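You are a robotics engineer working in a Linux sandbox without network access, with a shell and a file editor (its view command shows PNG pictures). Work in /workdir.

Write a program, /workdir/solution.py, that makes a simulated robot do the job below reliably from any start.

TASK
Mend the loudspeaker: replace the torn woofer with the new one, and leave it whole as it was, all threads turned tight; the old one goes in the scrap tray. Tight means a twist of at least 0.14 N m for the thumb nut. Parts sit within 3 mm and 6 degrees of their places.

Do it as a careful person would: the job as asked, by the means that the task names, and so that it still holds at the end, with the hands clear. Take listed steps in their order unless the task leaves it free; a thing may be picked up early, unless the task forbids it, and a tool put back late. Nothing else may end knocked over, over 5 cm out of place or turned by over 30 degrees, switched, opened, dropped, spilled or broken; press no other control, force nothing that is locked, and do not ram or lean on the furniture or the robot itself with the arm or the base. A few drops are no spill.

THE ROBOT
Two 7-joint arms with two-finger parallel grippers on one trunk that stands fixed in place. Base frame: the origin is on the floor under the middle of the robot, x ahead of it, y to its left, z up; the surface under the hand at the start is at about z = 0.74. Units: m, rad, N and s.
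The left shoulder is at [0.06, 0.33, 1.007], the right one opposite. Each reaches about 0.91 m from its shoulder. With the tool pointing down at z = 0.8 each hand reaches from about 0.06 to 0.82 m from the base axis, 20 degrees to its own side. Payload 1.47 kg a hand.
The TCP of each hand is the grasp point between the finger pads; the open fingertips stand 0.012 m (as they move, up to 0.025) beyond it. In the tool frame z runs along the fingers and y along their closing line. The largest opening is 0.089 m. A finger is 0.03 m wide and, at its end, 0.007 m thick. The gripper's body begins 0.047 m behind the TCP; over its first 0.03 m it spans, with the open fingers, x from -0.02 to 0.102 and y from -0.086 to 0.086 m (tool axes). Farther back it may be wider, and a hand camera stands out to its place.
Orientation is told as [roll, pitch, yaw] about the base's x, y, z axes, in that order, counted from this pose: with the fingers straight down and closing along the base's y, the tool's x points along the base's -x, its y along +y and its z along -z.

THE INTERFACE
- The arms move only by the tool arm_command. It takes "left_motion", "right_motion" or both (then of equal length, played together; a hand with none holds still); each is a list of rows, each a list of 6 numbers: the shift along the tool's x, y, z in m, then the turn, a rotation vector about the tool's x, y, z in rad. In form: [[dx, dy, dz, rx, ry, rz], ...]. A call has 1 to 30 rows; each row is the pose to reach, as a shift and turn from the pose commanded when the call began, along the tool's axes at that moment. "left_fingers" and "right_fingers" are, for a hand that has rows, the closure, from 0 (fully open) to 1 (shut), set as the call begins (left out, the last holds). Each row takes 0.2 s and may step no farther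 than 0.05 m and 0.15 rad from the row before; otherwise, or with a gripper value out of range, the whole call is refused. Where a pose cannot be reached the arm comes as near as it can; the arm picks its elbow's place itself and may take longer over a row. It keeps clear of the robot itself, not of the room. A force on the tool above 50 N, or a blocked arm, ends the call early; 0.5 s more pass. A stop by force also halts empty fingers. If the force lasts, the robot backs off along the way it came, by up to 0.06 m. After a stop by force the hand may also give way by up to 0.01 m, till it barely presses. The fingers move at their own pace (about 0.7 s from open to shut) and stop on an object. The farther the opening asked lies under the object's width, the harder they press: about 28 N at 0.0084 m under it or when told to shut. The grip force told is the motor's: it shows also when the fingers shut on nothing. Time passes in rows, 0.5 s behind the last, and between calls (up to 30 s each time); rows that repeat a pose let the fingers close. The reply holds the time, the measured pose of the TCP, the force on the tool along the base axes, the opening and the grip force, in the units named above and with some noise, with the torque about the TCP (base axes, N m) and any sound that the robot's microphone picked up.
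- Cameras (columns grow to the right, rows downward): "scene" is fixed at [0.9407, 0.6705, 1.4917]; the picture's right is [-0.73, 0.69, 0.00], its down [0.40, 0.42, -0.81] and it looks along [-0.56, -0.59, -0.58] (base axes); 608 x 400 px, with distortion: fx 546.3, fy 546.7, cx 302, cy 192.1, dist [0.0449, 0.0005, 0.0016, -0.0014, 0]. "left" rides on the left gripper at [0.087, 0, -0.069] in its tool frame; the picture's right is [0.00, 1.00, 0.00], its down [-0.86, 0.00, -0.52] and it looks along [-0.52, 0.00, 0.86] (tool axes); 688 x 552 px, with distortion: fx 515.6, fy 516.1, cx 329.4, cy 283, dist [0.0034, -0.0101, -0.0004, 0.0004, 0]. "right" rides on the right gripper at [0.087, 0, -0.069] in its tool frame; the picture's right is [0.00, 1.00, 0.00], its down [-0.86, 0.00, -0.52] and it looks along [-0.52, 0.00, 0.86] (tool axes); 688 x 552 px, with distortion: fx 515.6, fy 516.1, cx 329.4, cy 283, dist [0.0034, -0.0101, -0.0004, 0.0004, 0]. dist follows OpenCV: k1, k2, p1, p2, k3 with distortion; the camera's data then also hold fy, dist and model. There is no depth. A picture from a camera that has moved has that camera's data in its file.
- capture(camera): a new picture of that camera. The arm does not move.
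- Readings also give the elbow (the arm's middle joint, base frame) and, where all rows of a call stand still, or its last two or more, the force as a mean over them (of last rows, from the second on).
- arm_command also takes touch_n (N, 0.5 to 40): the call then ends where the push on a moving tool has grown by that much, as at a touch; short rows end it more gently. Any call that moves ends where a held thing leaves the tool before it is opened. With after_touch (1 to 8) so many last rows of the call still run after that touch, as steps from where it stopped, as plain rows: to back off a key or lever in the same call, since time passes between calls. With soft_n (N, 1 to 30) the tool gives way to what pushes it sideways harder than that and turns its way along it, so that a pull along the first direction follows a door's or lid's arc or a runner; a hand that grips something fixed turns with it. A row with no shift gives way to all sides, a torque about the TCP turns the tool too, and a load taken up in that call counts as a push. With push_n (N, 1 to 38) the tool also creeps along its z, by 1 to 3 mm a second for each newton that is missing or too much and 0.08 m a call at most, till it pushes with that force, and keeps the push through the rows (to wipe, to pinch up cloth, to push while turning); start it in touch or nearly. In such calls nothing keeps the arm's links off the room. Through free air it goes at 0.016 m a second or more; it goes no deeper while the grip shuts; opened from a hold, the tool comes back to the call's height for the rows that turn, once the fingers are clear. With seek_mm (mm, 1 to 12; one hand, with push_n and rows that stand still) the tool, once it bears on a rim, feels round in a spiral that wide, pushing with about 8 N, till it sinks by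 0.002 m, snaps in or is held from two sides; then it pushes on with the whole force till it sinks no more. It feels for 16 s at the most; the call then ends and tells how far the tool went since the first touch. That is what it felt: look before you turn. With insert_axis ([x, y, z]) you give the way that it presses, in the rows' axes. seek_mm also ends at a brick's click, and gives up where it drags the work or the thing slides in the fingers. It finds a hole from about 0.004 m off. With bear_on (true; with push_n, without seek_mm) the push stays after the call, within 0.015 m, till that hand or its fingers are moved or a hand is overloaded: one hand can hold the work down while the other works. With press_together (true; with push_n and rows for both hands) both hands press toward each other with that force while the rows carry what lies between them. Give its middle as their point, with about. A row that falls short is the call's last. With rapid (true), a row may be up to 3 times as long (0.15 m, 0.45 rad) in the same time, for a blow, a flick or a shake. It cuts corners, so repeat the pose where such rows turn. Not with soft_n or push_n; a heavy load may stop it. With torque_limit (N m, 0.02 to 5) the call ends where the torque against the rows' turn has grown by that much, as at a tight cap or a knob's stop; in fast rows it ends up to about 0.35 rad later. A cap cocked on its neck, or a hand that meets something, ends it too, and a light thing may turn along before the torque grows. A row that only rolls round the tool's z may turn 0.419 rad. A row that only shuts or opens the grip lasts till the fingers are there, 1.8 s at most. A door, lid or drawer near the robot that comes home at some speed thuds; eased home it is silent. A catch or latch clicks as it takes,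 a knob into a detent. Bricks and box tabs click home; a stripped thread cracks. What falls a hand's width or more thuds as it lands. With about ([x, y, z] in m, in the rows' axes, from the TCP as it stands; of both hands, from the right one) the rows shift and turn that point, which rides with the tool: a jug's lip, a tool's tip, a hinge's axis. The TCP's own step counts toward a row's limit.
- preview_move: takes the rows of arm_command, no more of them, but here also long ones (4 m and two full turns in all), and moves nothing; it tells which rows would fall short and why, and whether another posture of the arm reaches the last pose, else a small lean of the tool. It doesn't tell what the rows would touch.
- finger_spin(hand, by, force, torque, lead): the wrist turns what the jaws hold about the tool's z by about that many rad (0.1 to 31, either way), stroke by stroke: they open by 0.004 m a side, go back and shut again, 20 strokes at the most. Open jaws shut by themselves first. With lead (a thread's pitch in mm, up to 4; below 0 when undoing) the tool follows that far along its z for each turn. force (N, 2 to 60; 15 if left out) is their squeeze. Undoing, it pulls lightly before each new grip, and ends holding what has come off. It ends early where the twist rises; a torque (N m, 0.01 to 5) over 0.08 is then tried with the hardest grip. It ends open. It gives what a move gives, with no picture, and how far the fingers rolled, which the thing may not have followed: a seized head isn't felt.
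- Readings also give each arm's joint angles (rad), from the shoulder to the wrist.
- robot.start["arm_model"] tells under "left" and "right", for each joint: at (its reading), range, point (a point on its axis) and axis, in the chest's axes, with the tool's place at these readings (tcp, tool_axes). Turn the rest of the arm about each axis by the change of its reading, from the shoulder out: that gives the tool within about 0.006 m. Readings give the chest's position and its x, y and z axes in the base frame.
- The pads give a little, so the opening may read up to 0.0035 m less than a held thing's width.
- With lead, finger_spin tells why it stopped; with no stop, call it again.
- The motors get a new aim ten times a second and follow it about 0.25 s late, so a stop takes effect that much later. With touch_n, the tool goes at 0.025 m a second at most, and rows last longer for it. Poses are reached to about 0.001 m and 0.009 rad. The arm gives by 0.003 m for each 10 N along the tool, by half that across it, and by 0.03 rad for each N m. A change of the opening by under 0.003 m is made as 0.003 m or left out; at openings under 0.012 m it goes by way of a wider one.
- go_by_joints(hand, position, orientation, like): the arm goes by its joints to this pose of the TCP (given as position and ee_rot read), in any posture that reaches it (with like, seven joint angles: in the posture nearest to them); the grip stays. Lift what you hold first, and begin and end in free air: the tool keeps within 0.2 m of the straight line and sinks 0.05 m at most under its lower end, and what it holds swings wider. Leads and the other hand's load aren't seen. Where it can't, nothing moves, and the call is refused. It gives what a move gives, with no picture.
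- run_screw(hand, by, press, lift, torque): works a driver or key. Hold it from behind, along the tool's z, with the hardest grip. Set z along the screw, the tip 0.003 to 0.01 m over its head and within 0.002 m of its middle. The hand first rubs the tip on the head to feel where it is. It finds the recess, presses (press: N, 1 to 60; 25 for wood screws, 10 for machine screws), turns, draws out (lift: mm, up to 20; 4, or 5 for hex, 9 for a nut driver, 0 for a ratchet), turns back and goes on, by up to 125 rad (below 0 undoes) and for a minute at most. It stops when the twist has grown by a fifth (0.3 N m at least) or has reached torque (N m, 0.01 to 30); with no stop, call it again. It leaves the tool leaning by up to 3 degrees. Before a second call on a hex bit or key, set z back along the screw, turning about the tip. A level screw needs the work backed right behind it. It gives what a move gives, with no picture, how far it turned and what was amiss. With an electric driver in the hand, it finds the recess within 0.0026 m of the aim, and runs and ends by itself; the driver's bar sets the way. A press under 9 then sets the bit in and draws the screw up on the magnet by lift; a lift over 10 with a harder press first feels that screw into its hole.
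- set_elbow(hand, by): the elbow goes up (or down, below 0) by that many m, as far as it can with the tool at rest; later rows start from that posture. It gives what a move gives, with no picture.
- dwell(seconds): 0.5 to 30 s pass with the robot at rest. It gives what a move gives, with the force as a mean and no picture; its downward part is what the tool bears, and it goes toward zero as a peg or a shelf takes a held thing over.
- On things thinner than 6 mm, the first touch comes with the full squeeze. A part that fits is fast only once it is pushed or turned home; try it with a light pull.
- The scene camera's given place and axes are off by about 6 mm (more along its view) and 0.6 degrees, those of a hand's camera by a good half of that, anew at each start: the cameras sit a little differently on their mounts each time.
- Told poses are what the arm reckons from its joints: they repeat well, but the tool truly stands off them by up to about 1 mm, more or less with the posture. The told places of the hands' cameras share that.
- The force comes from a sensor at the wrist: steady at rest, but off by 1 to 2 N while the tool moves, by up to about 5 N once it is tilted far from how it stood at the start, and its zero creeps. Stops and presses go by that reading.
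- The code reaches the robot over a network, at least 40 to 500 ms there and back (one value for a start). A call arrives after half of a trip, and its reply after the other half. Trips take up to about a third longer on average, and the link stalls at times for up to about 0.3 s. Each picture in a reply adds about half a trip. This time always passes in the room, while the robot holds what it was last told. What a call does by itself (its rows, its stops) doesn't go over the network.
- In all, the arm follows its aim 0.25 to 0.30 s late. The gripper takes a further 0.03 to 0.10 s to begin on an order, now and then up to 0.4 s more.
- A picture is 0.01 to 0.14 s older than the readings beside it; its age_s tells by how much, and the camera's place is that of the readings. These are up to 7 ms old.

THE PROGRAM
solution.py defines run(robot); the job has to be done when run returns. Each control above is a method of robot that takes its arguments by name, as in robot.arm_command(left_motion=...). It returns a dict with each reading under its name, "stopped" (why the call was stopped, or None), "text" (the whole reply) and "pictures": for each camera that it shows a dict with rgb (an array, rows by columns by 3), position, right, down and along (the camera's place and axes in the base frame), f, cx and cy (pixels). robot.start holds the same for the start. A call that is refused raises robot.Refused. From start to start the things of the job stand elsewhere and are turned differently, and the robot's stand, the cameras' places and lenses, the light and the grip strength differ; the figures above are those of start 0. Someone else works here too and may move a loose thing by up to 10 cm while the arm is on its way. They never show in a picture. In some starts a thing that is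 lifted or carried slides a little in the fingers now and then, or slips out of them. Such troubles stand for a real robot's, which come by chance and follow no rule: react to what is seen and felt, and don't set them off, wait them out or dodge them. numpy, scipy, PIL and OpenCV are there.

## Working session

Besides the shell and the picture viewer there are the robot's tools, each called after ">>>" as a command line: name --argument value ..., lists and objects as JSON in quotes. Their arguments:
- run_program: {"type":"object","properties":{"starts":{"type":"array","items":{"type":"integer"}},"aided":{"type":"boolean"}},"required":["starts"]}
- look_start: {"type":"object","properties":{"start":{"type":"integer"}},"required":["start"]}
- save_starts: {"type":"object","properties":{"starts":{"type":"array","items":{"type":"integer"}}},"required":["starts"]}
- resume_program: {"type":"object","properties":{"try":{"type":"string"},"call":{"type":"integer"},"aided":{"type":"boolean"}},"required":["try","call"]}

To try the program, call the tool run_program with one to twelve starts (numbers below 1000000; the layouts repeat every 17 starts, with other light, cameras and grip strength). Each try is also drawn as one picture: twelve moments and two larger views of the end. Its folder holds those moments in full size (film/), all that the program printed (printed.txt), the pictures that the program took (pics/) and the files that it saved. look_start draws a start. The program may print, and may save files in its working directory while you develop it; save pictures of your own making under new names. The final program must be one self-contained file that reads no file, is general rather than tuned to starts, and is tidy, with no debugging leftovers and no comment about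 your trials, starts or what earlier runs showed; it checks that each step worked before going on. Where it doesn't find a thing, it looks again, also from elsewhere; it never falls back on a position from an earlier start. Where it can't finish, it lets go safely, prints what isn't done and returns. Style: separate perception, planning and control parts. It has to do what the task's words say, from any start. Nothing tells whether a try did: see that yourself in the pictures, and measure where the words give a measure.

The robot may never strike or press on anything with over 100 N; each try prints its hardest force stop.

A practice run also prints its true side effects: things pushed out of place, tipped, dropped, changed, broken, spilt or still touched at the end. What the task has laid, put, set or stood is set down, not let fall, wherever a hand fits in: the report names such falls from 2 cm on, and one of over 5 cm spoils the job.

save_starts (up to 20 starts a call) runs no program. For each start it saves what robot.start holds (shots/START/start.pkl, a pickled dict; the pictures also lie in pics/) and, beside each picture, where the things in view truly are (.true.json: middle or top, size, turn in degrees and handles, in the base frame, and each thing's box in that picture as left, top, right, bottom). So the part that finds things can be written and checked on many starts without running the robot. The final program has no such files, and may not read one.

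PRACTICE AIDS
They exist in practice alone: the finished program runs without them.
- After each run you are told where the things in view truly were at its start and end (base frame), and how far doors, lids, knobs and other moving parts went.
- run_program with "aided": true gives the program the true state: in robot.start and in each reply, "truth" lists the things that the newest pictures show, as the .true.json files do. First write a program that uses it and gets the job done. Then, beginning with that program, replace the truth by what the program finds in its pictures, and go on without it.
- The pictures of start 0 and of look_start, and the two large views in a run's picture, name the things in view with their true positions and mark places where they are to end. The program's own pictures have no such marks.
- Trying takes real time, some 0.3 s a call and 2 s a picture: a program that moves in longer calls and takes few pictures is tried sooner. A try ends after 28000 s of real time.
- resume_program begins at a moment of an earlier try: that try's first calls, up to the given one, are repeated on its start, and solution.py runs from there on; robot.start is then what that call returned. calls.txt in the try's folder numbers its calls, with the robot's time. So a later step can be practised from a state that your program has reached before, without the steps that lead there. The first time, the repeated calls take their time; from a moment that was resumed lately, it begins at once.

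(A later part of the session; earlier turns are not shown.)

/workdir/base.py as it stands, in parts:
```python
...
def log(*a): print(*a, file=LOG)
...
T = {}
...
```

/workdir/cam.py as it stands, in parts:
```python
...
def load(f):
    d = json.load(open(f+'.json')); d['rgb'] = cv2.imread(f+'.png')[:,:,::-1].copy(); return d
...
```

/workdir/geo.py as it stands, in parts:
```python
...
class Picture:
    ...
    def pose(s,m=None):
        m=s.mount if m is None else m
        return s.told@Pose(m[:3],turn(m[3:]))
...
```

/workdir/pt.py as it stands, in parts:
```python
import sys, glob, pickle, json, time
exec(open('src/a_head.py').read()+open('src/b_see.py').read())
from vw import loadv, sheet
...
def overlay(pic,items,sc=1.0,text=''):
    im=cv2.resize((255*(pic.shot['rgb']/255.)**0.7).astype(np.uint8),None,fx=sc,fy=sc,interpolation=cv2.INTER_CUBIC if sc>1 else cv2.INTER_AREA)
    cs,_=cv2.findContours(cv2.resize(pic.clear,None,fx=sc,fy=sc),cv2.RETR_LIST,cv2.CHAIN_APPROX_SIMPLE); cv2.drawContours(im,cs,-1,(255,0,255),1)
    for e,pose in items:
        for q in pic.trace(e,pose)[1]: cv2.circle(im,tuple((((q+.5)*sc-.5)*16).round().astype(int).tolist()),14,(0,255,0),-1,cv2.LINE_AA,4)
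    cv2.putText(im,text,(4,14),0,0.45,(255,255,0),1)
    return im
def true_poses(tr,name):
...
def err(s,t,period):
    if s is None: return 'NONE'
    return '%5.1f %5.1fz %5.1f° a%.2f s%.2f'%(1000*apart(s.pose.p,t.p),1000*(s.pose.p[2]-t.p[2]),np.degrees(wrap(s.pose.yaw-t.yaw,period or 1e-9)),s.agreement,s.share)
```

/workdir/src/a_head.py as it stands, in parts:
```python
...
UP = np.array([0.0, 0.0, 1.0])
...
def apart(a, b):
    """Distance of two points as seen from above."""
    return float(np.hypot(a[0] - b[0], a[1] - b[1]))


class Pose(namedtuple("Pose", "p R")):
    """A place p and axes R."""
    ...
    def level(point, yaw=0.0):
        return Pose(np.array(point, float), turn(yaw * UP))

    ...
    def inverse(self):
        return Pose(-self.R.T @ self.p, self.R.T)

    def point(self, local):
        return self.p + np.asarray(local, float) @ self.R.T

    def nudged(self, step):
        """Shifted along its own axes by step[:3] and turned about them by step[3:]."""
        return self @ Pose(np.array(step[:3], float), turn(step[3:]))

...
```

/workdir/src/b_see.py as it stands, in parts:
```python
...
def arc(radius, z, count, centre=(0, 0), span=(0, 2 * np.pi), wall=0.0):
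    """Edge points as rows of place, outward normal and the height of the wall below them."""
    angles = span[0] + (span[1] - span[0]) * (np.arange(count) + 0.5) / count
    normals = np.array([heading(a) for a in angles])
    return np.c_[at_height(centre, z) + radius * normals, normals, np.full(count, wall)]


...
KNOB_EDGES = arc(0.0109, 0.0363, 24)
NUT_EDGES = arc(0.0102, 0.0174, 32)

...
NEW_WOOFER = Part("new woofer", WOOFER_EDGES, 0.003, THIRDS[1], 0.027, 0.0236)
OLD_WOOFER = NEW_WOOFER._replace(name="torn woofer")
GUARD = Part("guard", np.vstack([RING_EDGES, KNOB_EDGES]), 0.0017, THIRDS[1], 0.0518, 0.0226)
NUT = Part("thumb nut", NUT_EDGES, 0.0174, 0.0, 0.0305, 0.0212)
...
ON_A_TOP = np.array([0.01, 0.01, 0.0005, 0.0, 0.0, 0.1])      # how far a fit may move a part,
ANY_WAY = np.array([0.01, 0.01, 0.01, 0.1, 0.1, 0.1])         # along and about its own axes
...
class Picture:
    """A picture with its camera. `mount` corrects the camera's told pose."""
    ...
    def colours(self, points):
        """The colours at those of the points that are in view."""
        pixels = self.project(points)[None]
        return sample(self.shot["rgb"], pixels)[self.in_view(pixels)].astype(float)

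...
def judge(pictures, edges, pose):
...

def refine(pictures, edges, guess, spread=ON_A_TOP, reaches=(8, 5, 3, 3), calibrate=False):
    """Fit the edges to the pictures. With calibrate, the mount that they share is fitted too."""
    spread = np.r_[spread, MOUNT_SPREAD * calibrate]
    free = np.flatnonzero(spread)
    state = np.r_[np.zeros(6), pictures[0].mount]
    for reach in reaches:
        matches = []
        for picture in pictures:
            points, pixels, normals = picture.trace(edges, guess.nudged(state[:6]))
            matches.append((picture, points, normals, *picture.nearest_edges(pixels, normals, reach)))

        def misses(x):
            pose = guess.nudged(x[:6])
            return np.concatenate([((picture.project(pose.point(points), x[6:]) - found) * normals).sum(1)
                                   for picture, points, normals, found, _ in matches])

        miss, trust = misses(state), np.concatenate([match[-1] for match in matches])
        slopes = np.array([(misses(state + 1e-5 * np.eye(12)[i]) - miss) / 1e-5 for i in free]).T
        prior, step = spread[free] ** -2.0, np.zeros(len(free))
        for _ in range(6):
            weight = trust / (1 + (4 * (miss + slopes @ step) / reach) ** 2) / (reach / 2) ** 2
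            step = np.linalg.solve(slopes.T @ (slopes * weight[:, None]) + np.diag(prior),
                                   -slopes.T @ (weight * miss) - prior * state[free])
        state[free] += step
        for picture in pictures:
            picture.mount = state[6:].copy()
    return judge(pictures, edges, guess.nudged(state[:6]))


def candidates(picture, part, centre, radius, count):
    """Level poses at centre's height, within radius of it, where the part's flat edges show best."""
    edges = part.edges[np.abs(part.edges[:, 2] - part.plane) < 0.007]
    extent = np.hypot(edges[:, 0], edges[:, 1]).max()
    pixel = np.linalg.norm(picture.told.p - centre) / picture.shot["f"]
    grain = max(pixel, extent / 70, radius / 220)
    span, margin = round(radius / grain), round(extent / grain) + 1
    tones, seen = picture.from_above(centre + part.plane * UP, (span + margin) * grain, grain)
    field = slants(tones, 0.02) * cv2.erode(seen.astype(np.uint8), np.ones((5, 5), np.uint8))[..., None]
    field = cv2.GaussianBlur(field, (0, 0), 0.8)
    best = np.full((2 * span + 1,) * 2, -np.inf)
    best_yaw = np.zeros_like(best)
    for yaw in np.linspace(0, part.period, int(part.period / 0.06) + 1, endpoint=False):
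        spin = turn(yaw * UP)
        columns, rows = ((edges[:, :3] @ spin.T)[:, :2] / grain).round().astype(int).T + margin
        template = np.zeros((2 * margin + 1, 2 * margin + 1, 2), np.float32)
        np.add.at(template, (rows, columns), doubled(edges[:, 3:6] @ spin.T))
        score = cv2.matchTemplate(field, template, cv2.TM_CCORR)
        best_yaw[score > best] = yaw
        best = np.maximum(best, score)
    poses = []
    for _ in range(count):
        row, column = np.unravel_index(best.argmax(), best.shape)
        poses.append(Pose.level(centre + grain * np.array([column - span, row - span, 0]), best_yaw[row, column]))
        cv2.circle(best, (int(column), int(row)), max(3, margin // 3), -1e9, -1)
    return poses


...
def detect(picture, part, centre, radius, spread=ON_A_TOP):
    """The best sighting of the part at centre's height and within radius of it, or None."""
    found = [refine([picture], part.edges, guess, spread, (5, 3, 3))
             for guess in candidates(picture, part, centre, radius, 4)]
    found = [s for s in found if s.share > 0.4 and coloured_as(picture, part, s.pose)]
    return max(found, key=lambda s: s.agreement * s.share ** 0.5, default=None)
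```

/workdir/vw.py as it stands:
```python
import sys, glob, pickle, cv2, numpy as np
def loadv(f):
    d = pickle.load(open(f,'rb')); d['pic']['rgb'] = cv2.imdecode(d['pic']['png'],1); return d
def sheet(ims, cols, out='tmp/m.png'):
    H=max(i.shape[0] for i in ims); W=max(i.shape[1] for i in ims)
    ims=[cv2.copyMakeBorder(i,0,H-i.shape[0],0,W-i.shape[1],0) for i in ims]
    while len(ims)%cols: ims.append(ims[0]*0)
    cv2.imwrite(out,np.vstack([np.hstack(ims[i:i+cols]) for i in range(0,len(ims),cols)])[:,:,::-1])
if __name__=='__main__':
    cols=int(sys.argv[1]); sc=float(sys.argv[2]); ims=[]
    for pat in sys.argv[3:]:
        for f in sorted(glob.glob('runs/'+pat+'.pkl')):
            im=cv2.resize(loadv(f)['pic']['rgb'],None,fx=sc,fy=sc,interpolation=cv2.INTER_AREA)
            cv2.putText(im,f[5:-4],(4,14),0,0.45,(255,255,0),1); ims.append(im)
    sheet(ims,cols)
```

View /workdir/tmp/m.png

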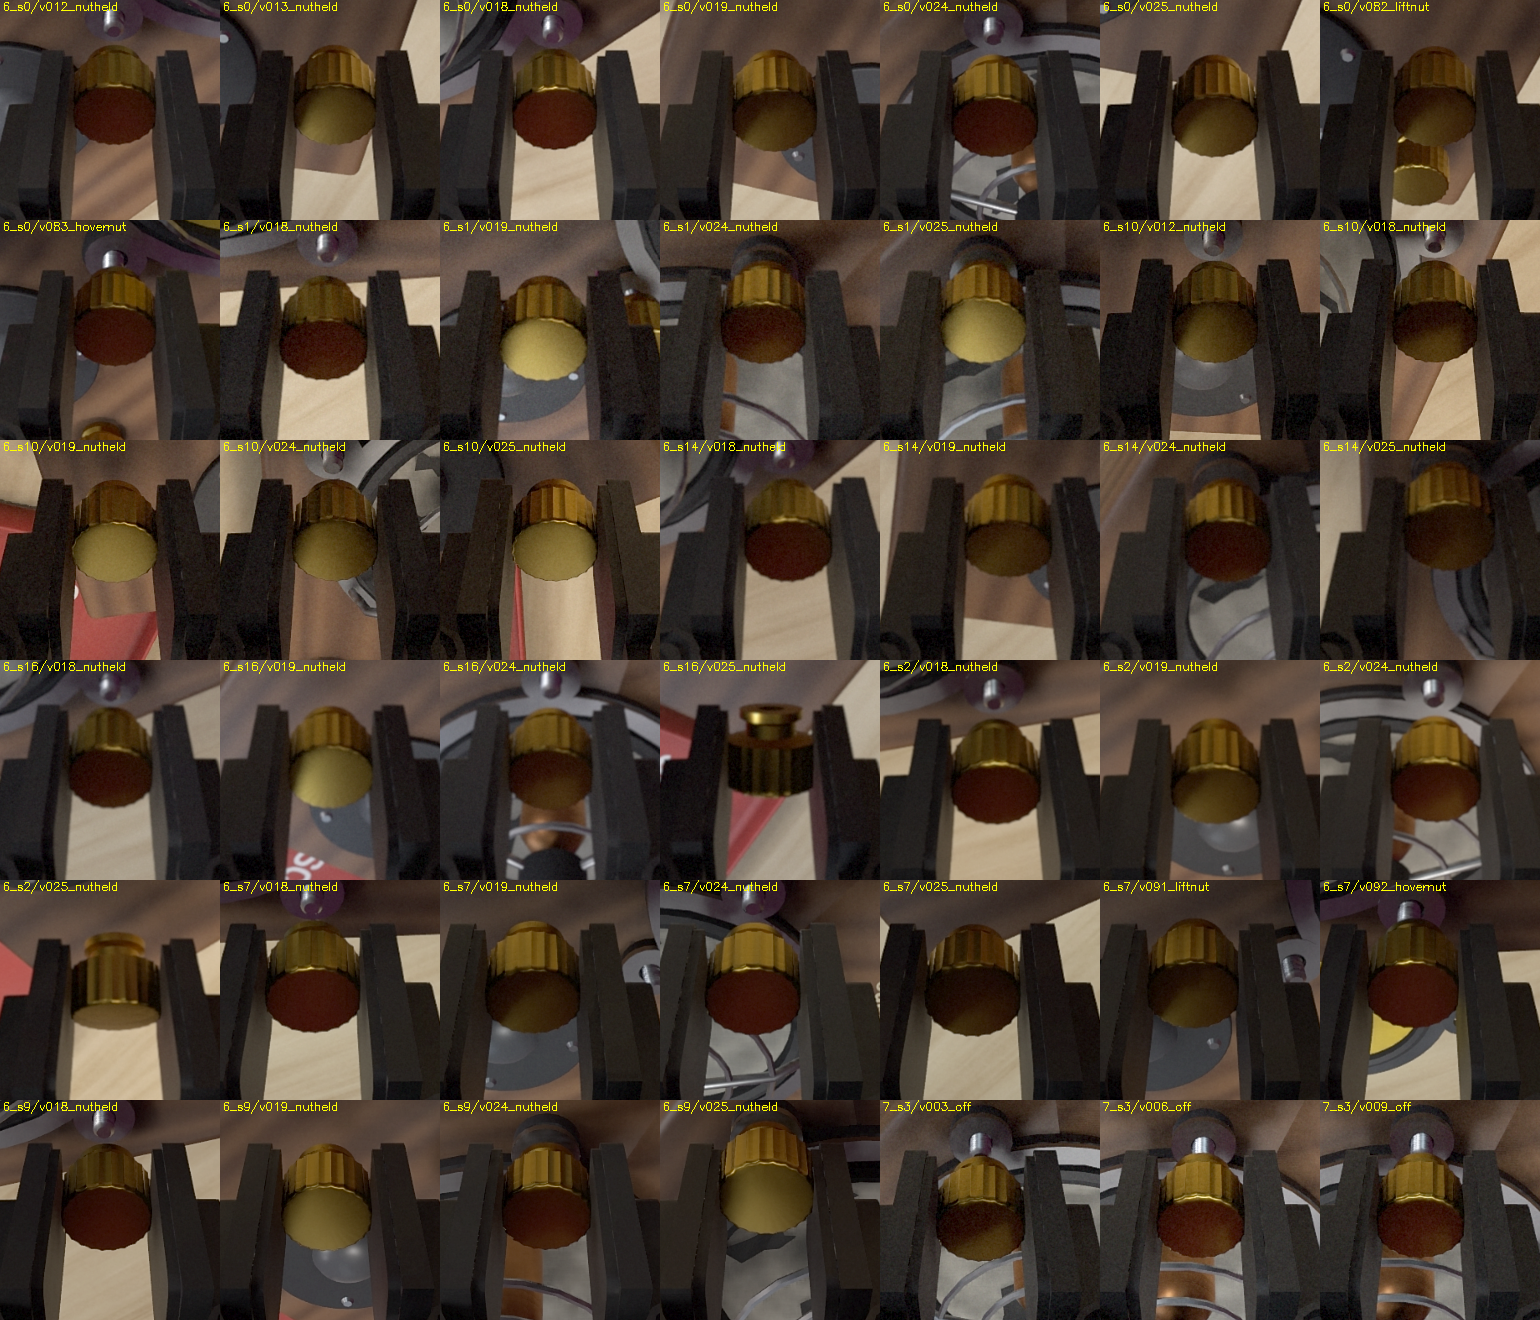

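```bash
cd /workdir && python3 - <<'E'
s=open('src/b_see.py').read()
s=s.replace('''NUT_EDGES = arc(0.0102, 0.0174, 32)''','''NUT_EDGES = np.vstack([arc(0.0102, 0.0174, 32), arc(0.0107, 0.0166, 24, wall=0.0095)])''')
s=s.replace('''def candidates(picture, part, centre, radius, count):
    """Level poses at centre's height, within radius of it, where the part's flat edges show best."""''','''def candidates(picture, part, centre, radius, count):
    """Level poses at centre's height, within radius of it, where the part's flat edges show best.

    Also tells by about how many pixels they may be off.
    """''')
s=s.replace('''    grain = max(pixel, extent / 70, radius / 220)''','''    grain = max(pixel, extent / 60, radius / 160)''')
s=s.replace('''-1e9, -1)
    return poses''','''-1e9, -1)
    return poses, max(5, round(2.5 * grain / pixel))''')
s=s.replace('''    found = [refine([picture], part.edges, guess, spread, (5, 3, 3))
             for guess in candidates(picture, part, centre, radius, 4)]
''','''    guesses, reach = candidates(picture, part, centre, radius, 4)
    found = [refine([picture], part.edges, guess, spread, narrowing(reach)) for guess in guesses]
''')
s=s.replace('''def refine(pictures, edges, guess, spread=ON_A_TOP, reaches=(8, 5, 3, 3), calibrate=False):''','''def narrowing(reach):
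    """Search widths in pixels, from reach down."""
    return [3, 3] if reach <= 3 else [reach] + narrowing(int(0.7 * reach))


def refine(pictures, edges, guess, spread=ON_A_TOP, reaches=narrowing(8), calibrate=False):''')
s+='''

def pose_in_hand(picture, part, tool, expected):
    """The best sighting of a held part, which may have slid or swung between the pads."""
    spread = np.array([0.004, 0.0005, 0.004, 0.0, 0.3, 0.0]) if part is NUT else ANY_WAY
    best = refine([picture], part.edges, expected, spread, narrowing(6))
    if best.agreement > 0.8:
        return best
    pads = tool @ Pose.level([0, 0, 0.02])
    grasp = pads.inverse() @ expected
    for swing in np.radians([0, -12, 12, -28, 28, -45, 45]):
        for along, down in ((0, 0), (-0.003, 0), (0.003, 0), (0, 0.004), (-0.005, 0.002), (0.005, 0.002)):
            guess = pads.nudged([along, 0, down, 0, swing, 0]) @ grasp
            found = refine([picture], part.edges, guess, spread, narrowing(12))
            if found.share > 0.4 and found.agreement > best.agreement + 0.02:
                best = found
    return best
'''
open('src/b_see.py','w').write(s)
E
cat > t8.py <<'E'
from pt import *
M=pickle.load(open('tmp/mounts.pkl','rb')); ims=[]
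for f in sorted(glob.glob('runs/006_start*/v*nut*.pkl')):
    d=loadv(f); s=int(f.split('start')[1].split('/')[0])
    if not(0.019<d['w']<0.023 and any(k in f for k in('held','lift','hover'))): continue
    p=Picture(d['pic'],M[s],None); tool=Pose(d['p'],d['R']); yaw=np.arctan2(-d['R'][1,0],-d['R'][0,0])
    ex=Pose.level(d['p']-0.0315*UP,yaw); t0=time.time()
    r=pose_in_hand(p,NUT,tool,ex); T=true_poses(d['truth'],'thumb nut')
    t,tilt=min(T,key=lambda t:np.linalg.norm(t[0].p-ex.p))
    e=ex.R.T@(r.pose.point([0,0,0.009])-t.p-0.009*UP)*1000
    print(f[9:-4].ljust(24),e.round(1),'inhand',(ex.inverse().point(r.pose.p)*1000).round(1),'tilt %.1f'%np.degrees(r.pose.tilt),tilt,'a%.2f'%r.agreement,round(time.time()-t0,1))
    ims.append(overlay(p,[(NUT.edges,r.pose)],1.5)[480:740,370:630])
sheet(ims[:42],7)
E
python3 t8.py
```

```text
start0/v012_nutheld      [ 0.3  0.2 -0.3] inhand [ 0.5  0.2 -4.4] tilt 3.4 0 a0.72 0.7
start0/v013_nutheld      [ 1.1  0.2 -0.3] inhand [ 0.8  0.2 -4.2] tilt 0.8 0 a0.63 0.6
start0/v018_nutheld      [ 1.7  0.4 -1.5] inhand [ 0.8  0.2 -4.5] tilt 2.2 2 a0.77 0.6
start0/v019_nutheld      [ 1.8  0.2 -0.6] inhand [ 1.3  1.2 -1.2] tilt 0.9 1 a0.72 0.9
start0/v024_nutheld      [ 0.7  0.2 -0.8] inhand [ 1.5 -0.1 -1.5] tilt 1.1 1 a0.72 0.6
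start0/v025_nutheld      [ 0.4  0.3 -1.3] inhand [ 2.1 -0.1 -3.4] tilt 1.3 1 a0.77 0.7
start0/v082_liftnut      [ 1.8  0.5 -0.5] inhand [ 2.   0.2 -5.1] tilt 1.9 1 a0.66 0.5
start0/v083_hovernut     [ 2.  -0.1 -1.3] inhand [ 1.7  0.2 -5.6] tilt 2.3 1 a0.74 0.6
start1/v018_nutheld      [ 1.4  0.4 -1.2] inhand [ 2.3 -0.3 -2.2] tilt 2.8 0 a0.77 0.6
start1/v019_nutheld      [ 2.2 -0.3 -3.1] inhand [ 2.8  0.2 -3.1] tilt 0.7 0 a0.79 0.7
start1/v024_nutheld      [ 0.3 -0.8 -2.6] inhand [-0.7 -0.2 -5. ] tilt 3.3 0 a0.63 0.5
start1/v025_nutheld      [ 3.  -1.2 -4.2] inhand [ 1.4  0.3 -7.2] tilt 1.9 0 a0.77 0.6
start10/v012_nutheld     [ 1.3 -0.2 -1. ] inhand [ 0.3 -0.4 -3.5] tilt 1.7 0 a0.66 0.6
start10/v018_nutheld     [ 0.6  0.1 -1.4] inhand [ 0.4 -0.  -3. ] tilt 2.2 0 a0.72 0.6
start10/v019_nutheld     [ 0.9  0.2 -1. ] inhand [ 0.9 -0.1 -3.2] tilt 1.5 2 a0.74 0.9
start10/v024_nutheld     [ 0.8 -0.1 -1.6] inhand [ 0.8  0.2 -4. ] tilt 0.5 0 a0.71 0.8
start10/v025_nutheld     [ 1.7  0.3 -2. ] inhand [ 1.4 -0.1 -3.9] tilt 1.3 2 a0.77 0.7
start14/v018_nutheld     [ 0.1 -0.4 -0.9] inhand [-0.8  0.1 -3. ] tilt 4.4 0 a0.71 0.6
start14/v019_nutheld     [-0.3  0.2 -1. ] inhand [-1.6  0.6 -2.6] tilt 6.5 7 a0.73 0.5
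start14/v024_nutheld     [ 0.1 -0.9 -0.4] inhand [-0.6 -0.1 -2.6] tilt 3.5 0 a0.75 0.8
start14/v025_nutheld     [ 2.3 -0.4 -2.2] inhand [-5.7  0.4 -1.1] tilt 1.9 0 a0.58 0.7
start16/v018_nutheld     [ 2.7 -0.3 -2.8] inhand [ 3.2 -0.2 -4.8] tilt 0.7 1 a0.71 0.4
start16/v019_nutheld     [ 2.4 -0.3 -2. ] inhand [ 3.2  0.1 -4.4] tilt 0.7 0 a0.73 0.4
start16/v024_nutheld     [-2.4 -0.5  3.6] inhand [ 2.7 -0.3  3.4] tilt 34.2 1 a0.68 0.5
start16/v025_nutheld     [ 4.1  0.4 -3.7] inhand [-3.7 -0.5 -2.6] tilt 10.2 62 a0.50 0.6
start2/v018_nutheld      [ 1.3  0.3 -0.9] inhand [ 1.1  0.  -3.3] tilt 4.0 0 a0.75 0.5
start2/v019_nutheld      [ 0.2 -0.2 -0.9] inhand [ 0.6  0.1 -2.2] tilt 3.2 3 a0.74 0.6
start2/v024_nutheld      [ 1.2 -0.7 -0.8] inhand [-0.  -0.4 -3.1] tilt 3.8 0 a0.80 0.5
start2/v025_nutheld      [ 1.3 -0.2 -1.9] inhand [-4.   0.3 -1.3] tilt 22.7 24 a0.66 0.9
start7/v018_nutheld      [ 1.3 -1.4 -1.4] inhand [-0.2  0.2 -3.7] tilt 4.7 2 a0.80 0.8
start7/v019_nutheld      [ 0.8 -1.6 -1. ] inhand [-0.1 -0.2 -3.1] tilt 1.7 3 a0.81 0.6
start7/v024_nutheld      [ 0.6 -1.5 -1.9] inhand [ 0.4  0.  -3. ] tilt 1.1 0 a0.75 0.6
start7/v025_nutheld      [-0.2 -1.2 -1.3] inhand [ 0.9 -0.6 -2.7] tilt 5.2 4 a0.69 0.5
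start7/v091_liftnut      [ 0.4 -1.5 -0.8] inhand [ 0.9 -0.1 -5.4] tilt 1.2 0 a0.74 0.7
start7/v092_hovernut     [ 1.3 -1.1 -1.5] inhand [ 1.3  0.7 -5.9] tilt 2.3 0 a0.76 1.0
start9/v018_nutheld      [ 1.1 -0.9 -1.2] inhand [ 1.1 -0.7 -3.4] tilt 1.2 0 a0.75 0.5
start9/v019_nutheld      [ 1.3 -1.2 -1.1] inhand [ 0.6  1.  -2.7] tilt 0.2 0 a0.68 0.4
start9/v024_nutheld      [ 0.8 -0.5 -0.5] inhand [ 0.1 -0.4 -3. ] tilt 1.3 0 a0.73 0.6
start9/v025_nutheld      [ 0.5 -0.8 -0.3] inhand [-8.6 -0.4  0.5] tilt 1.7 0 a0.66 0.6
```

View /workdir/tmp/m.png

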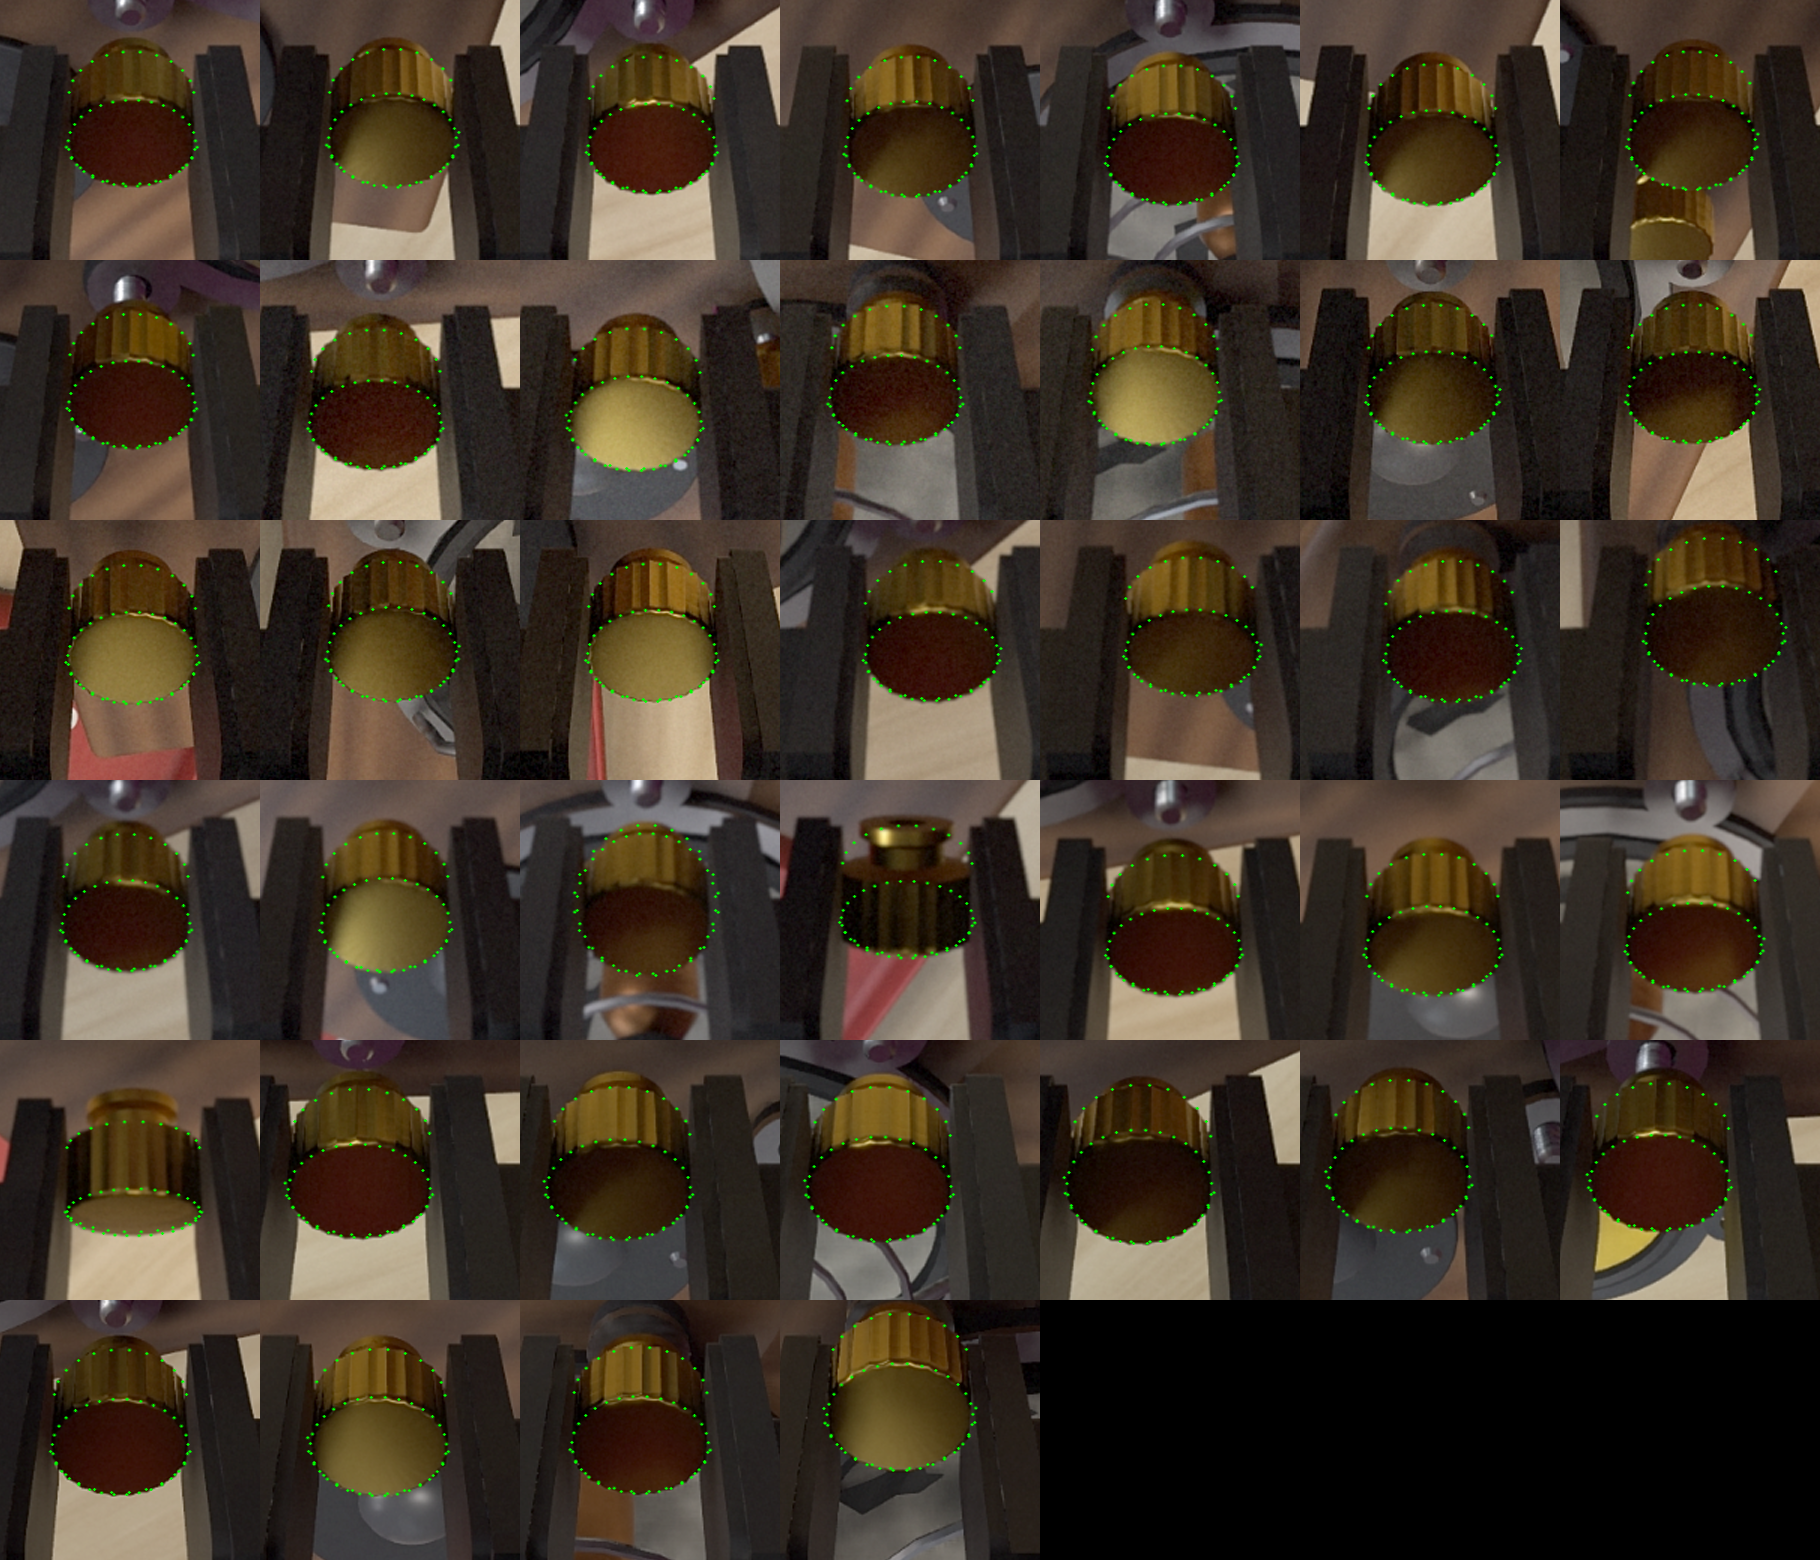

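```bash
cd /workdir && python3 - <<'E'
s=open('src/b_see.py').read()
s=s.replace('''arc(0.0102, 0.0174, 32), arc(0.0107, 0.0166, 24, wall=0.0095)''','''arc(0.0101, 0.0174, 32), arc(0.0105, 0.0166, 24, wall=0.0095)''')
open('src/b_see.py','w').write(s)
E
cat > t9.py <<'E'
from pt import *
M=pickle.load(open('tmp/mounts.pkl','rb')); ims=[]; rows=[]
for f in sorted(glob.glob('runs/006_start*/v*.pkl')):
    if not any(k in f for k in('nutparked','findnut','nonuts','guardin','abovenut')): continue
    d=loadv(f); s=int(f.split('start')[1].split('/')[0])
    p=Picture(d['pic'],M[s],d['w'])
    for t,tilt in true_poses(d['truth'],'thumb nut'):
        if judge([p],NUT.edges,t).share<0.95 or t.p[2]<0.85: continue
        c=t.p+[0.008,-0.006,0]
        if tilt>10: c[2]=0.862
        r=detect(p,NUT,c,0.02,np.array([.005,.005,.0002,0,0,0]))
        if r is None: print(f,'none'); continue
        col=p.colours(r.pose.point(np.vstack([arc(k,0.018,12)[:,:3] for k in(0.001,0.004,0.007)])))
        m=np.median(col,0); l=np.log(col+20).mean(1)
        rows.append((tilt,1000*apart(r.pose.p,t.p),r.agreement,m[2]/m[0],m[1]/m[0],m[0],np.median(l[12:])-np.median(l[:12]),f[9:-4]))
for r in sorted(rows,key=lambda r:(r[0]>10,-r[2])): 
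    if r[0]>10 or r[1]>1.8 or r[2]<0.62 or r[3]>0.35: print('%3d e%5.1f a%.2f b/r %.2f g/r %.2f r %3d hole %.2f %s'%r)
g=np.array([r[:7] for r in rows if r[0]<=10]); print(len(g),np.percentile(g,[0,5,50,95,100],axis=0))
E
python3 t9.py
cat > t10.py <<'E'
from pt import *
M=pickle.load(open('tmp/mounts.pkl','rb')); ims=[]
for f in sorted(glob.glob('runs/006_start*/v*.pkl')):
    tag=f.split('_')[-1][:-4]
    if not tag.startswith(('grip','held','carry','over','hover')) or 'nut' in tag: continue
    d=loadv(f); s=int(f.split('start')[1].split('/')[0])
    if d['w']<0.01 or s not in (0,2,7,14): continue
    part,name=(GUARD,'wire guard') if 'guard' in tag else (OLD_WOOFER,'torn woofer') if 'old' in tag else (NEW_WOOFER,'new woofer')
    p=Picture(d['pic'],M[s],d['w']); tool=Pose(d['p'],d['R']); yaw=np.arctan2(-d['R'][1,0],-d['R'][0,0])
    ex=Pose.level(d['p']-part.grip*UP,yaw+np.pi); t0=time.time()
    r=pose_in_hand(p,part,tool,ex); T=true_poses(d['truth'],name)
    if not T: continue
    t,tilt=T[0]; rel=ex.inverse()@r.pose
    print(f[9:-4].ljust(24),err(r,t,part.period),'inhand',(rel.p*1000).round(1),np.degrees(Rotation.from_matrix(rel.R).as_rotvec()).round(1),tilt,round(time.time()-t0,1))
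E
python3 t10.py
```

```text
  0 e  0.5 a0.93 b/r 0.37 g/r 0.84 r 126 hole 0.06 start16/v030_nonuts
  0 e  1.9 a0.91 b/r 0.26 g/r 0.79 r 101 hole 0.09 start1/v029_nonuts
  0 e  2.2 a0.91 b/r 0.19 g/r 0.74 r  64 hole 0.01 start7/v088_findnut
  0 e  1.0 a0.90 b/r 0.39 g/r 0.85 r 234 hole -0.08 start16/v029_nonuts
  0 e  1.5 a0.88 b/r 0.40 g/r 0.88 r 183 hole -0.04 start16/v030_nonuts
  0 e  1.8 a0.87 b/r 0.25 g/r 0.77 r 100 hole -0.01 start1/v080_abovenut
  0 e  2.0 a0.87 b/r 0.16 g/r 0.64 r  51 hole -0.01 start16/v077_guardin
  0 e  3.0 a0.86 b/r 0.19 g/r 0.72 r  53 hole 0.02 start7/v088_findnut
  0 e  1.3 a0.82 b/r 0.44 g/r 0.87 r 142 hole -0.03 start7/v030_nonuts
  0 e  2.4 a0.82 b/r 0.17 g/r 0.66 r  71 hole -0.00 start10/v016_abovenut
  0 e  2.8 a0.82 b/r 0.23 g/r 0.75 r  79 hole 0.00 start1/v029_nonuts
  0 e  1.8 a0.79 b/r 0.07 g/r 0.24 r  29 hole 0.00 start7/v022_abovenut
  0 e  1.8 a0.76 b/r 0.13 g/r 0.57 r  53 hole -0.01 start9/v010_abovenut
  0 e  2.0 a0.75 b/r 0.16 g/r 0.67 r  74 hole -0.09 start1/v022_abovenut
  0 e 12.9 a0.28 b/r 0.05 g/r 0.66 r  38 hole -0.02 start7/v079_findnut
  0 e 16.7 a0.28 b/r 0.00 g/r 0.50 r 125 hole 0.00 start7/v078_guardin
  0 e 33.8 a0.23 b/r 0.05 g/r 0.67 r  19 hole -0.04 start7/v080_abovenut
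180 e  2.9 a0.92 b/r 0.26 g/r 0.77 r 203 hole 0.07 start2/v028_nonuts
180 e  1.5 a0.90 b/r 0.22 g/r 0.74 r 118 hole 0.28 start1/v029_nonuts
180 e  2.5 a0.90 b/r 0.24 g/r 0.77 r 109 hole 0.27 start1/v079_findnut
180 e  3.0 a0.88 b/r 0.21 g/r 0.72 r 124 hole -0.03 start2/v027_nutparked
180 e  2.3 a0.86 b/r 0.21 g/r 0.75 r 150 hole 0.91 start1/v077_guardin
180 e  3.2 a0.81 b/r 0.28 g/r 0.80 r 119 hole -0.03 start1/v080_abovenut
180 e  2.5 a0.80 b/r 0.16 g/r 0.70 r  51 hole 0.24 start2/v078_findnut
180 e  5.9 a0.79 b/r 0.19 g/r 0.71 r  79 hole 0.05 start1/v028_nonuts
180 e  7.1 a0.77 b/r 0.34 g/r 0.80 r 145 hole -0.20 start1/v030_nonuts
180 e  3.3 a0.77 b/r 0.25 g/r 0.76 r 107 hole 0.35 start2/v029_nonuts
 14 e  0.9 a0.73 b/r 0.43 g/r 0.84 r 166 hole -0.04 start2/v077_guardin
180 e  6.4 a0.73 b/r 0.36 g/r 0.80 r 182 hole -0.77 start1/v078_guardin
180 e  4.0 a0.70 b/r 0.12 g/r 0.64 r  48 hole -0.07 start2/v079_abovenut
180 e  7.6 a0.69 b/r 0.27 g/r 0.74 r 104 hole -0.35 start2/v030_nonuts
180 e  7.9 a0.69 b/r 0.27 g/r 0.73 r 115 hole -0.24 start2/v077_guardin
 84 e  3.2 a0.64 b/r 0.22 g/r 0.73 r  77 hole -0.14 start16/v077_guardin
 18 e  1.2 a0.63 b/r 0.20 g/r 0.70 r  71 hole 0.00 start2/v030_nonuts
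 14 e  1.1 a0.62 b/r 0.19 g/r 0.71 r  67 hole 0.05 start2/v078_findnut
 18 e  0.8 a0.61 b/r 0.07 g/r 0.23 r  30 hole 0.02 start2/v027_nutparked
 90 e  2.7 a0.57 b/r 0.36 g/r 0.83 r 175 hole -1.04 start14/v030_nonuts
 84 e  1.6 a0.54 b/r 0.28 g/r 0.79 r 146 hole -0.18 start16/v078_guardin
 66 e  2.9 a0.53 b/r 0.22 g/r 0.74 r  91 hole -0.21 start14/v077_guardin
 84 e  0.2 a0.51 b/r 0.37 g/r 0.81 r 140 hole -0.23 start16/v079_findnut
 91 e  5.0 a0.50 b/r 1.12 g/r 1.00 r  17 hole 0.03 start7/v030_nonuts
 84 e  0.4 a0.50 b/r 0.37 g/r 0.82 r 129 hole -0.04 start16/v080_abovenut
 84 e  0.6 a0.50 b/r 0.22 g/r 0.72 r 149 hole -0.63 start10/v075_guardin
 66 e  4.6 a0.50 b/r 0.25 g/r 0.76 r  94 hole 0.14 start14/v078_findnut
 84 e  5.0 a0.50 b/r 0.15 g/r 0.66 r  79 hole 0.28 start10/v027_nutparked
 84 e  9.3 a0.46 b/r 0.08 g/r 0.57 r  62 hole -0.10 start10/v076_guardin
 93 e 10.8 a0.46 b/r 1.17 g/r 1.06 r  18 hole 0.00 start7/v078_guardin
 90 e  1.9 a0.45 b/r 0.07 g/r 0.56 r  41 hole -0.06 start14/v028_nonuts
 84 e  2.4 a0.45 b/r 0.16 g/r 0.69 r 112 hole 0.18 start10/v030_nonuts
 84 e 10.3 a0.44 b/r 0.13 g/r 0.55 r  52 hole -0.88 start16/v030_nonuts
155 e  4.7 a0.44 b/r 0.05 g/r 0.39 r  31 hole -0.04 start9/v077_guardin
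 84 e  1.5 a0.44 b/r 0.22 g/r 0.75 r  74 hole -0.24 start16/v027_nutparked
 84 e  7.3 a0.44 b/r 0.05 g/r 0.43 r  38 hole 0.13 start10/v078_abovenut
117 e 19.7 a0.43 b/r 0.91 g/r 0.99 r  89 hole -0.00 start7/v015_nutparked
 93 e  3.8 a0.40 b/r 0.15 g/r 0.73 r  36 hole 0.11 start7/v077_guardin
155 e 17.5 a0.38 b/r 0.95 g/r 0.96 r  49 hole -0.01 start9/v079_findnut
 84 e  5.9 a0.38 b/r 0.12 g/r 0.65 r  51 hole -0.12 start10/v077_findnut
155 e  5.8 a0.38 b/r 1.00 g/r 0.99 r  34 hole -0.01 start9/v078_guardin
 93 e 11.8 a0.38 b/r 0.24 g/r 0.81 r 112 hole -0.46 start7/v088_findnut
111 e  6.3 a0.37 b/r 0.34 g/r 0.68 r  49 hole -0.36 start7/v021_nutparked
111 e  6.8 a0.36 b/r 0.31 g/r 0.69 r  49 hole 0.34 start7/v022_abovenut
 84 e 12.3 a0.36 b/r 0.03 g/r 0.49 r  50 hole -0.14 start10/v028_nonuts
 91 e 10.2 a0.36 b/r 0.74 g/r 0.89 r  17 hole 0.40 start7/v029_nonuts
 93 e 11.5 a0.35 b/r 0.26 g/r 0.79 r  91 hole -0.48 start7/v089_abovenut
155 e  9.4 a0.34 b/r 0.08 g/r 0.46 r  24 hole 0.09 start9/v080_abovenut
 91 e 11.8 a0.30 b/r 0.78 g/r 0.93 r  20 hole 0.61 start7/v028_nonuts
134 [[  0.       0.0236   0.2278   0.       0.2174  19.5     -0.1881]
 [  0.       0.1486   0.7537   0.0674   0.3651  34.15    -0.0918]
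 [  0.       0.8556   0.8569   0.2077   0.7231  79.      -0.0109]
 [  0.       2.0555   0.918    0.3312   0.8117 186.35     0.0431]
 [  0.      33.8423   0.9331   0.4386   0.8828 249.       0.0996]]
start0/v032_gripguard      0.3  -0.8z   0.0° a0.85 s0.81 inhand [ 0.3 -0.1 -1. ] [0.1 0.5 0.2] 0 0.0
start0/v034_carryguard     0.1  -0.6z   0.0° a0.85 s0.81 inhand [ 0.5 -0.  -1.4] [-0.   0.5  0.2] 0 0.0
start0/v042_gripold        0.3  -0.8z   0.1° a0.88 s0.78 inhand [ 0.2  0.1 -0. ] [ 0.  -0.2  0.2] 0 0.0
start0/v044_heldold        0.1  -0.9z   0.1° a0.95 s0.77 inhand [-0.2 -0.3 -0.3] [ 0.  -0.2  0.3] 0 0.0
start0/v045_carryold       0.5  -0.6z   0.2° a0.90 s0.78 inhand [ 0.3 -0.1 -0.3] [-0.1 -0.3  0.3] 0 0.0
start0/v058_gripnew        0.8  -0.9z   0.1° a0.97 s0.78 inhand [ 1.5 -0.3  0.5] [-0.2 -0.1  0. ] 0 0.0
start0/v060_heldnew        0.5  -0.0z   0.1° a0.94 s0.78 inhand [ 1.5 -0.6  0.8] [-0.3 -0.6  0. ] 0 0.0
start0/v061_overnew        0.3   0.2z  -0.1° a0.94 s0.78 inhand [ 1.4 -0.4 -0.2] [ 0.  -0.6 -0.1] 0 0.0
start0/v062_hovernew       0.6   0.3z  -0.3° a0.91 s0.78 inhand [ 1.2 -0.4  0.8] [ 0.  -0.9 -0.2] 0 0.0
start0/v070_gripguard2     0.5  -1.1z   0.0° a0.85 s0.80 inhand [1.8 0.  0.7] [0.1 0.5 0.4] 0 0.0
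start0/v072_overguard      0.6  -0.6z  -0.0° a0.84 s0.80 inhand [ 1.4 -0.4  0.1] [-0.1  0.6  0.3] 0 0.0
start0/v073_hoverguard     0.3   0.0z  -0.0° a0.86 s0.80 inhand [ 1.7 -0.2  1.1] [-0.2  0.8  0.3] 0 0.0
start14/v032_gripguard     0.7  -0.7z   5.9° a0.64 s0.82 inhand [-0.8  0.  -0.3] [0.1 0.1 0. ] 0 1.2
start14/v042_gripold       2.9  35.7z  10.5° a0.34 s0.64 inhand [-9.3  1.4  0.7] [ 2.  27.   1.4] 0 0.8
start14/v058_gripnew       0.7   0.1z   0.3° a0.94 s0.79 inhand [-1.6  0.3 -1.3] [ 0.  -0.1  0.2] 0 0.0
start14/v060_heldnew       0.7  -0.0z   0.2° a0.94 s0.79 inhand [-1.4  0.2 -1.2] [0.1 0.  0.2] 0 0.0
start14/v061_overnew       2.3  -0.0z  -0.3° a0.82 s0.79 inhand [-1.1  0.5 -1.3] [ 0.2 -6.9 -0.4] 6 0.9
start14/v062_hovernew      3.5  -3.5z   4.6° a0.56 s0.74 inhand [ 2.5 -1.1  4.4] [-1.7  6.7  0.3] 9 1.0
start14/v070_gripguard2    0.8  -3.1z  -0.7° a0.44 s0.80 inhand [-5.7  0.1 -2. ] [-3.7 -0.6 -1.8] 0 1.0
start2/v032_gripguard      0.3  -0.7z   0.3° a0.87 s0.79 inhand [ 0.5 -0.1 -0.8] [-0.   0.1 -0.6] 0 0.0
start2/v034_carryguard     0.2   0.2z   0.3° a0.86 s0.79 inhand [ 0.6 -0.1 -0.8] [-0.2  0.6 -0.6] 0 0.0
start2/v042_gripold        0.3  -0.8z  -0.4° a0.90 s0.77 inhand [ 0.5 -0.3 -1.2] [ 0.  -0.3 -0.4] 0 0.0
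start2/v044_heldold        0.4  -0.4z  -0.5° a0.88 s0.78 inhand [ 0.8 -0.5 -0.8] [-0.1 -0.2 -0.5] 0 0.0
start2/v045_carryold       0.3   0.5z  -0.2° a0.93 s0.77 inhand [ 0.7  0.5 -0.5] [ 0.  -0.6 -0.4] 1 0.0
start2/v058_gripnew        0.7  -0.4z   0.0° a0.97 s0.73 inhand [-1.4 -0.3  1.3] [ 0.8 -0.1 -0.1] 1 0.0
start2/v060_heldnew        0.7   0.0z  -0.1° a0.93 s0.74 inhand [-1.5  0.2  0.8] [ 0.6 -0.4 -0.1] 1 0.0
start2/v061_overnew        0.2  -0.0z  -0.1° a0.91 s0.74 inhand [-1.2 -0.3  1. ] [ 1.  -0.5 -0.1] 1 0.0
start2/v062_hovernew       0.5  -0.5z  -0.2° a0.89 s0.74 inhand [-1.5 -0.2  1.5] [ 1.  -0.6 -0.3] 1 0.9
start2/v070_gripguard2     0.1   0.1z  -0.3° a0.85 s0.80 inhand [-1.4 -0.3  0.9] [ 0.   0.3 -0.1] 0 0.0
start2/v072_overguard      0.6  -0.6z  -0.2° a0.88 s0.80 inhand [-1.3 -0.   0.8] [0.1 0.4 0. ] 0 0.0
start2/v073_hoverguard     0.9  -0.8z  -0.2° a0.88 s0.80 inhand [-1.5 -0.1  1. ] [ 0.1  0.3 -0.1] 0 0.0
start7/v032_gripguard      1.2  -1.2z  -0.1° a0.80 s0.82 inhand [-1.7  0.1 -1. ] [-0.2  0.4 -0.5] 0 0.0
start7/v034_carryguard     1.1  -0.8z  -0.1° a0.81 s0.82 inhand [-1.9  0.6 -1.5] [-0.3  0.9 -0.3] 0 0.0
start7/v058_gripnew        0.5   0.2z  -0.4° a0.92 s0.79 inhand [-0.7  0.2  0.2] [ 0.1 -0.1 -0.1] 0 0.0
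start7/v060_heldnew        0.8  -0.0z  -0.5° a0.93 s0.79 inhand [-0.3 -0.2  0.2] [ 0.1 -0.3 -0.3] 0 0.0
start7/v061_overnew        1.6  -0.9z  -0.3° a0.91 s0.79 inhand [-1.2  0.4 -1.2] [ 0.3 -0.7 -0.2] 1 0.0
start7/v062_hovernew       1.9  -2.8z   4.9° a0.57 s0.68 inhand [ 0.6 -0.7  5.4] [-0.5  5.5  0.5] 8 1.1
start7/v070_gripguard2     2.0  -0.3z  -0.1° a0.79 s0.82 inhand [2.  0.1 0.7] [ 0.   0.4 -0.5] 0 1.0
start7/v072_overguard      3.5  -0.5z  -0.8° a0.82 s0.80 inhand [-0.6 -0.1  1.1] [-0.9  7.  -1.3] 7 1.1
start7/v073_hoverguard     3.3  -1.0z  -0.8° a0.85 s0.80 inhand [-0.9  0.2  0.5] [-0.7  7.1 -1.4] 7 1.0
```

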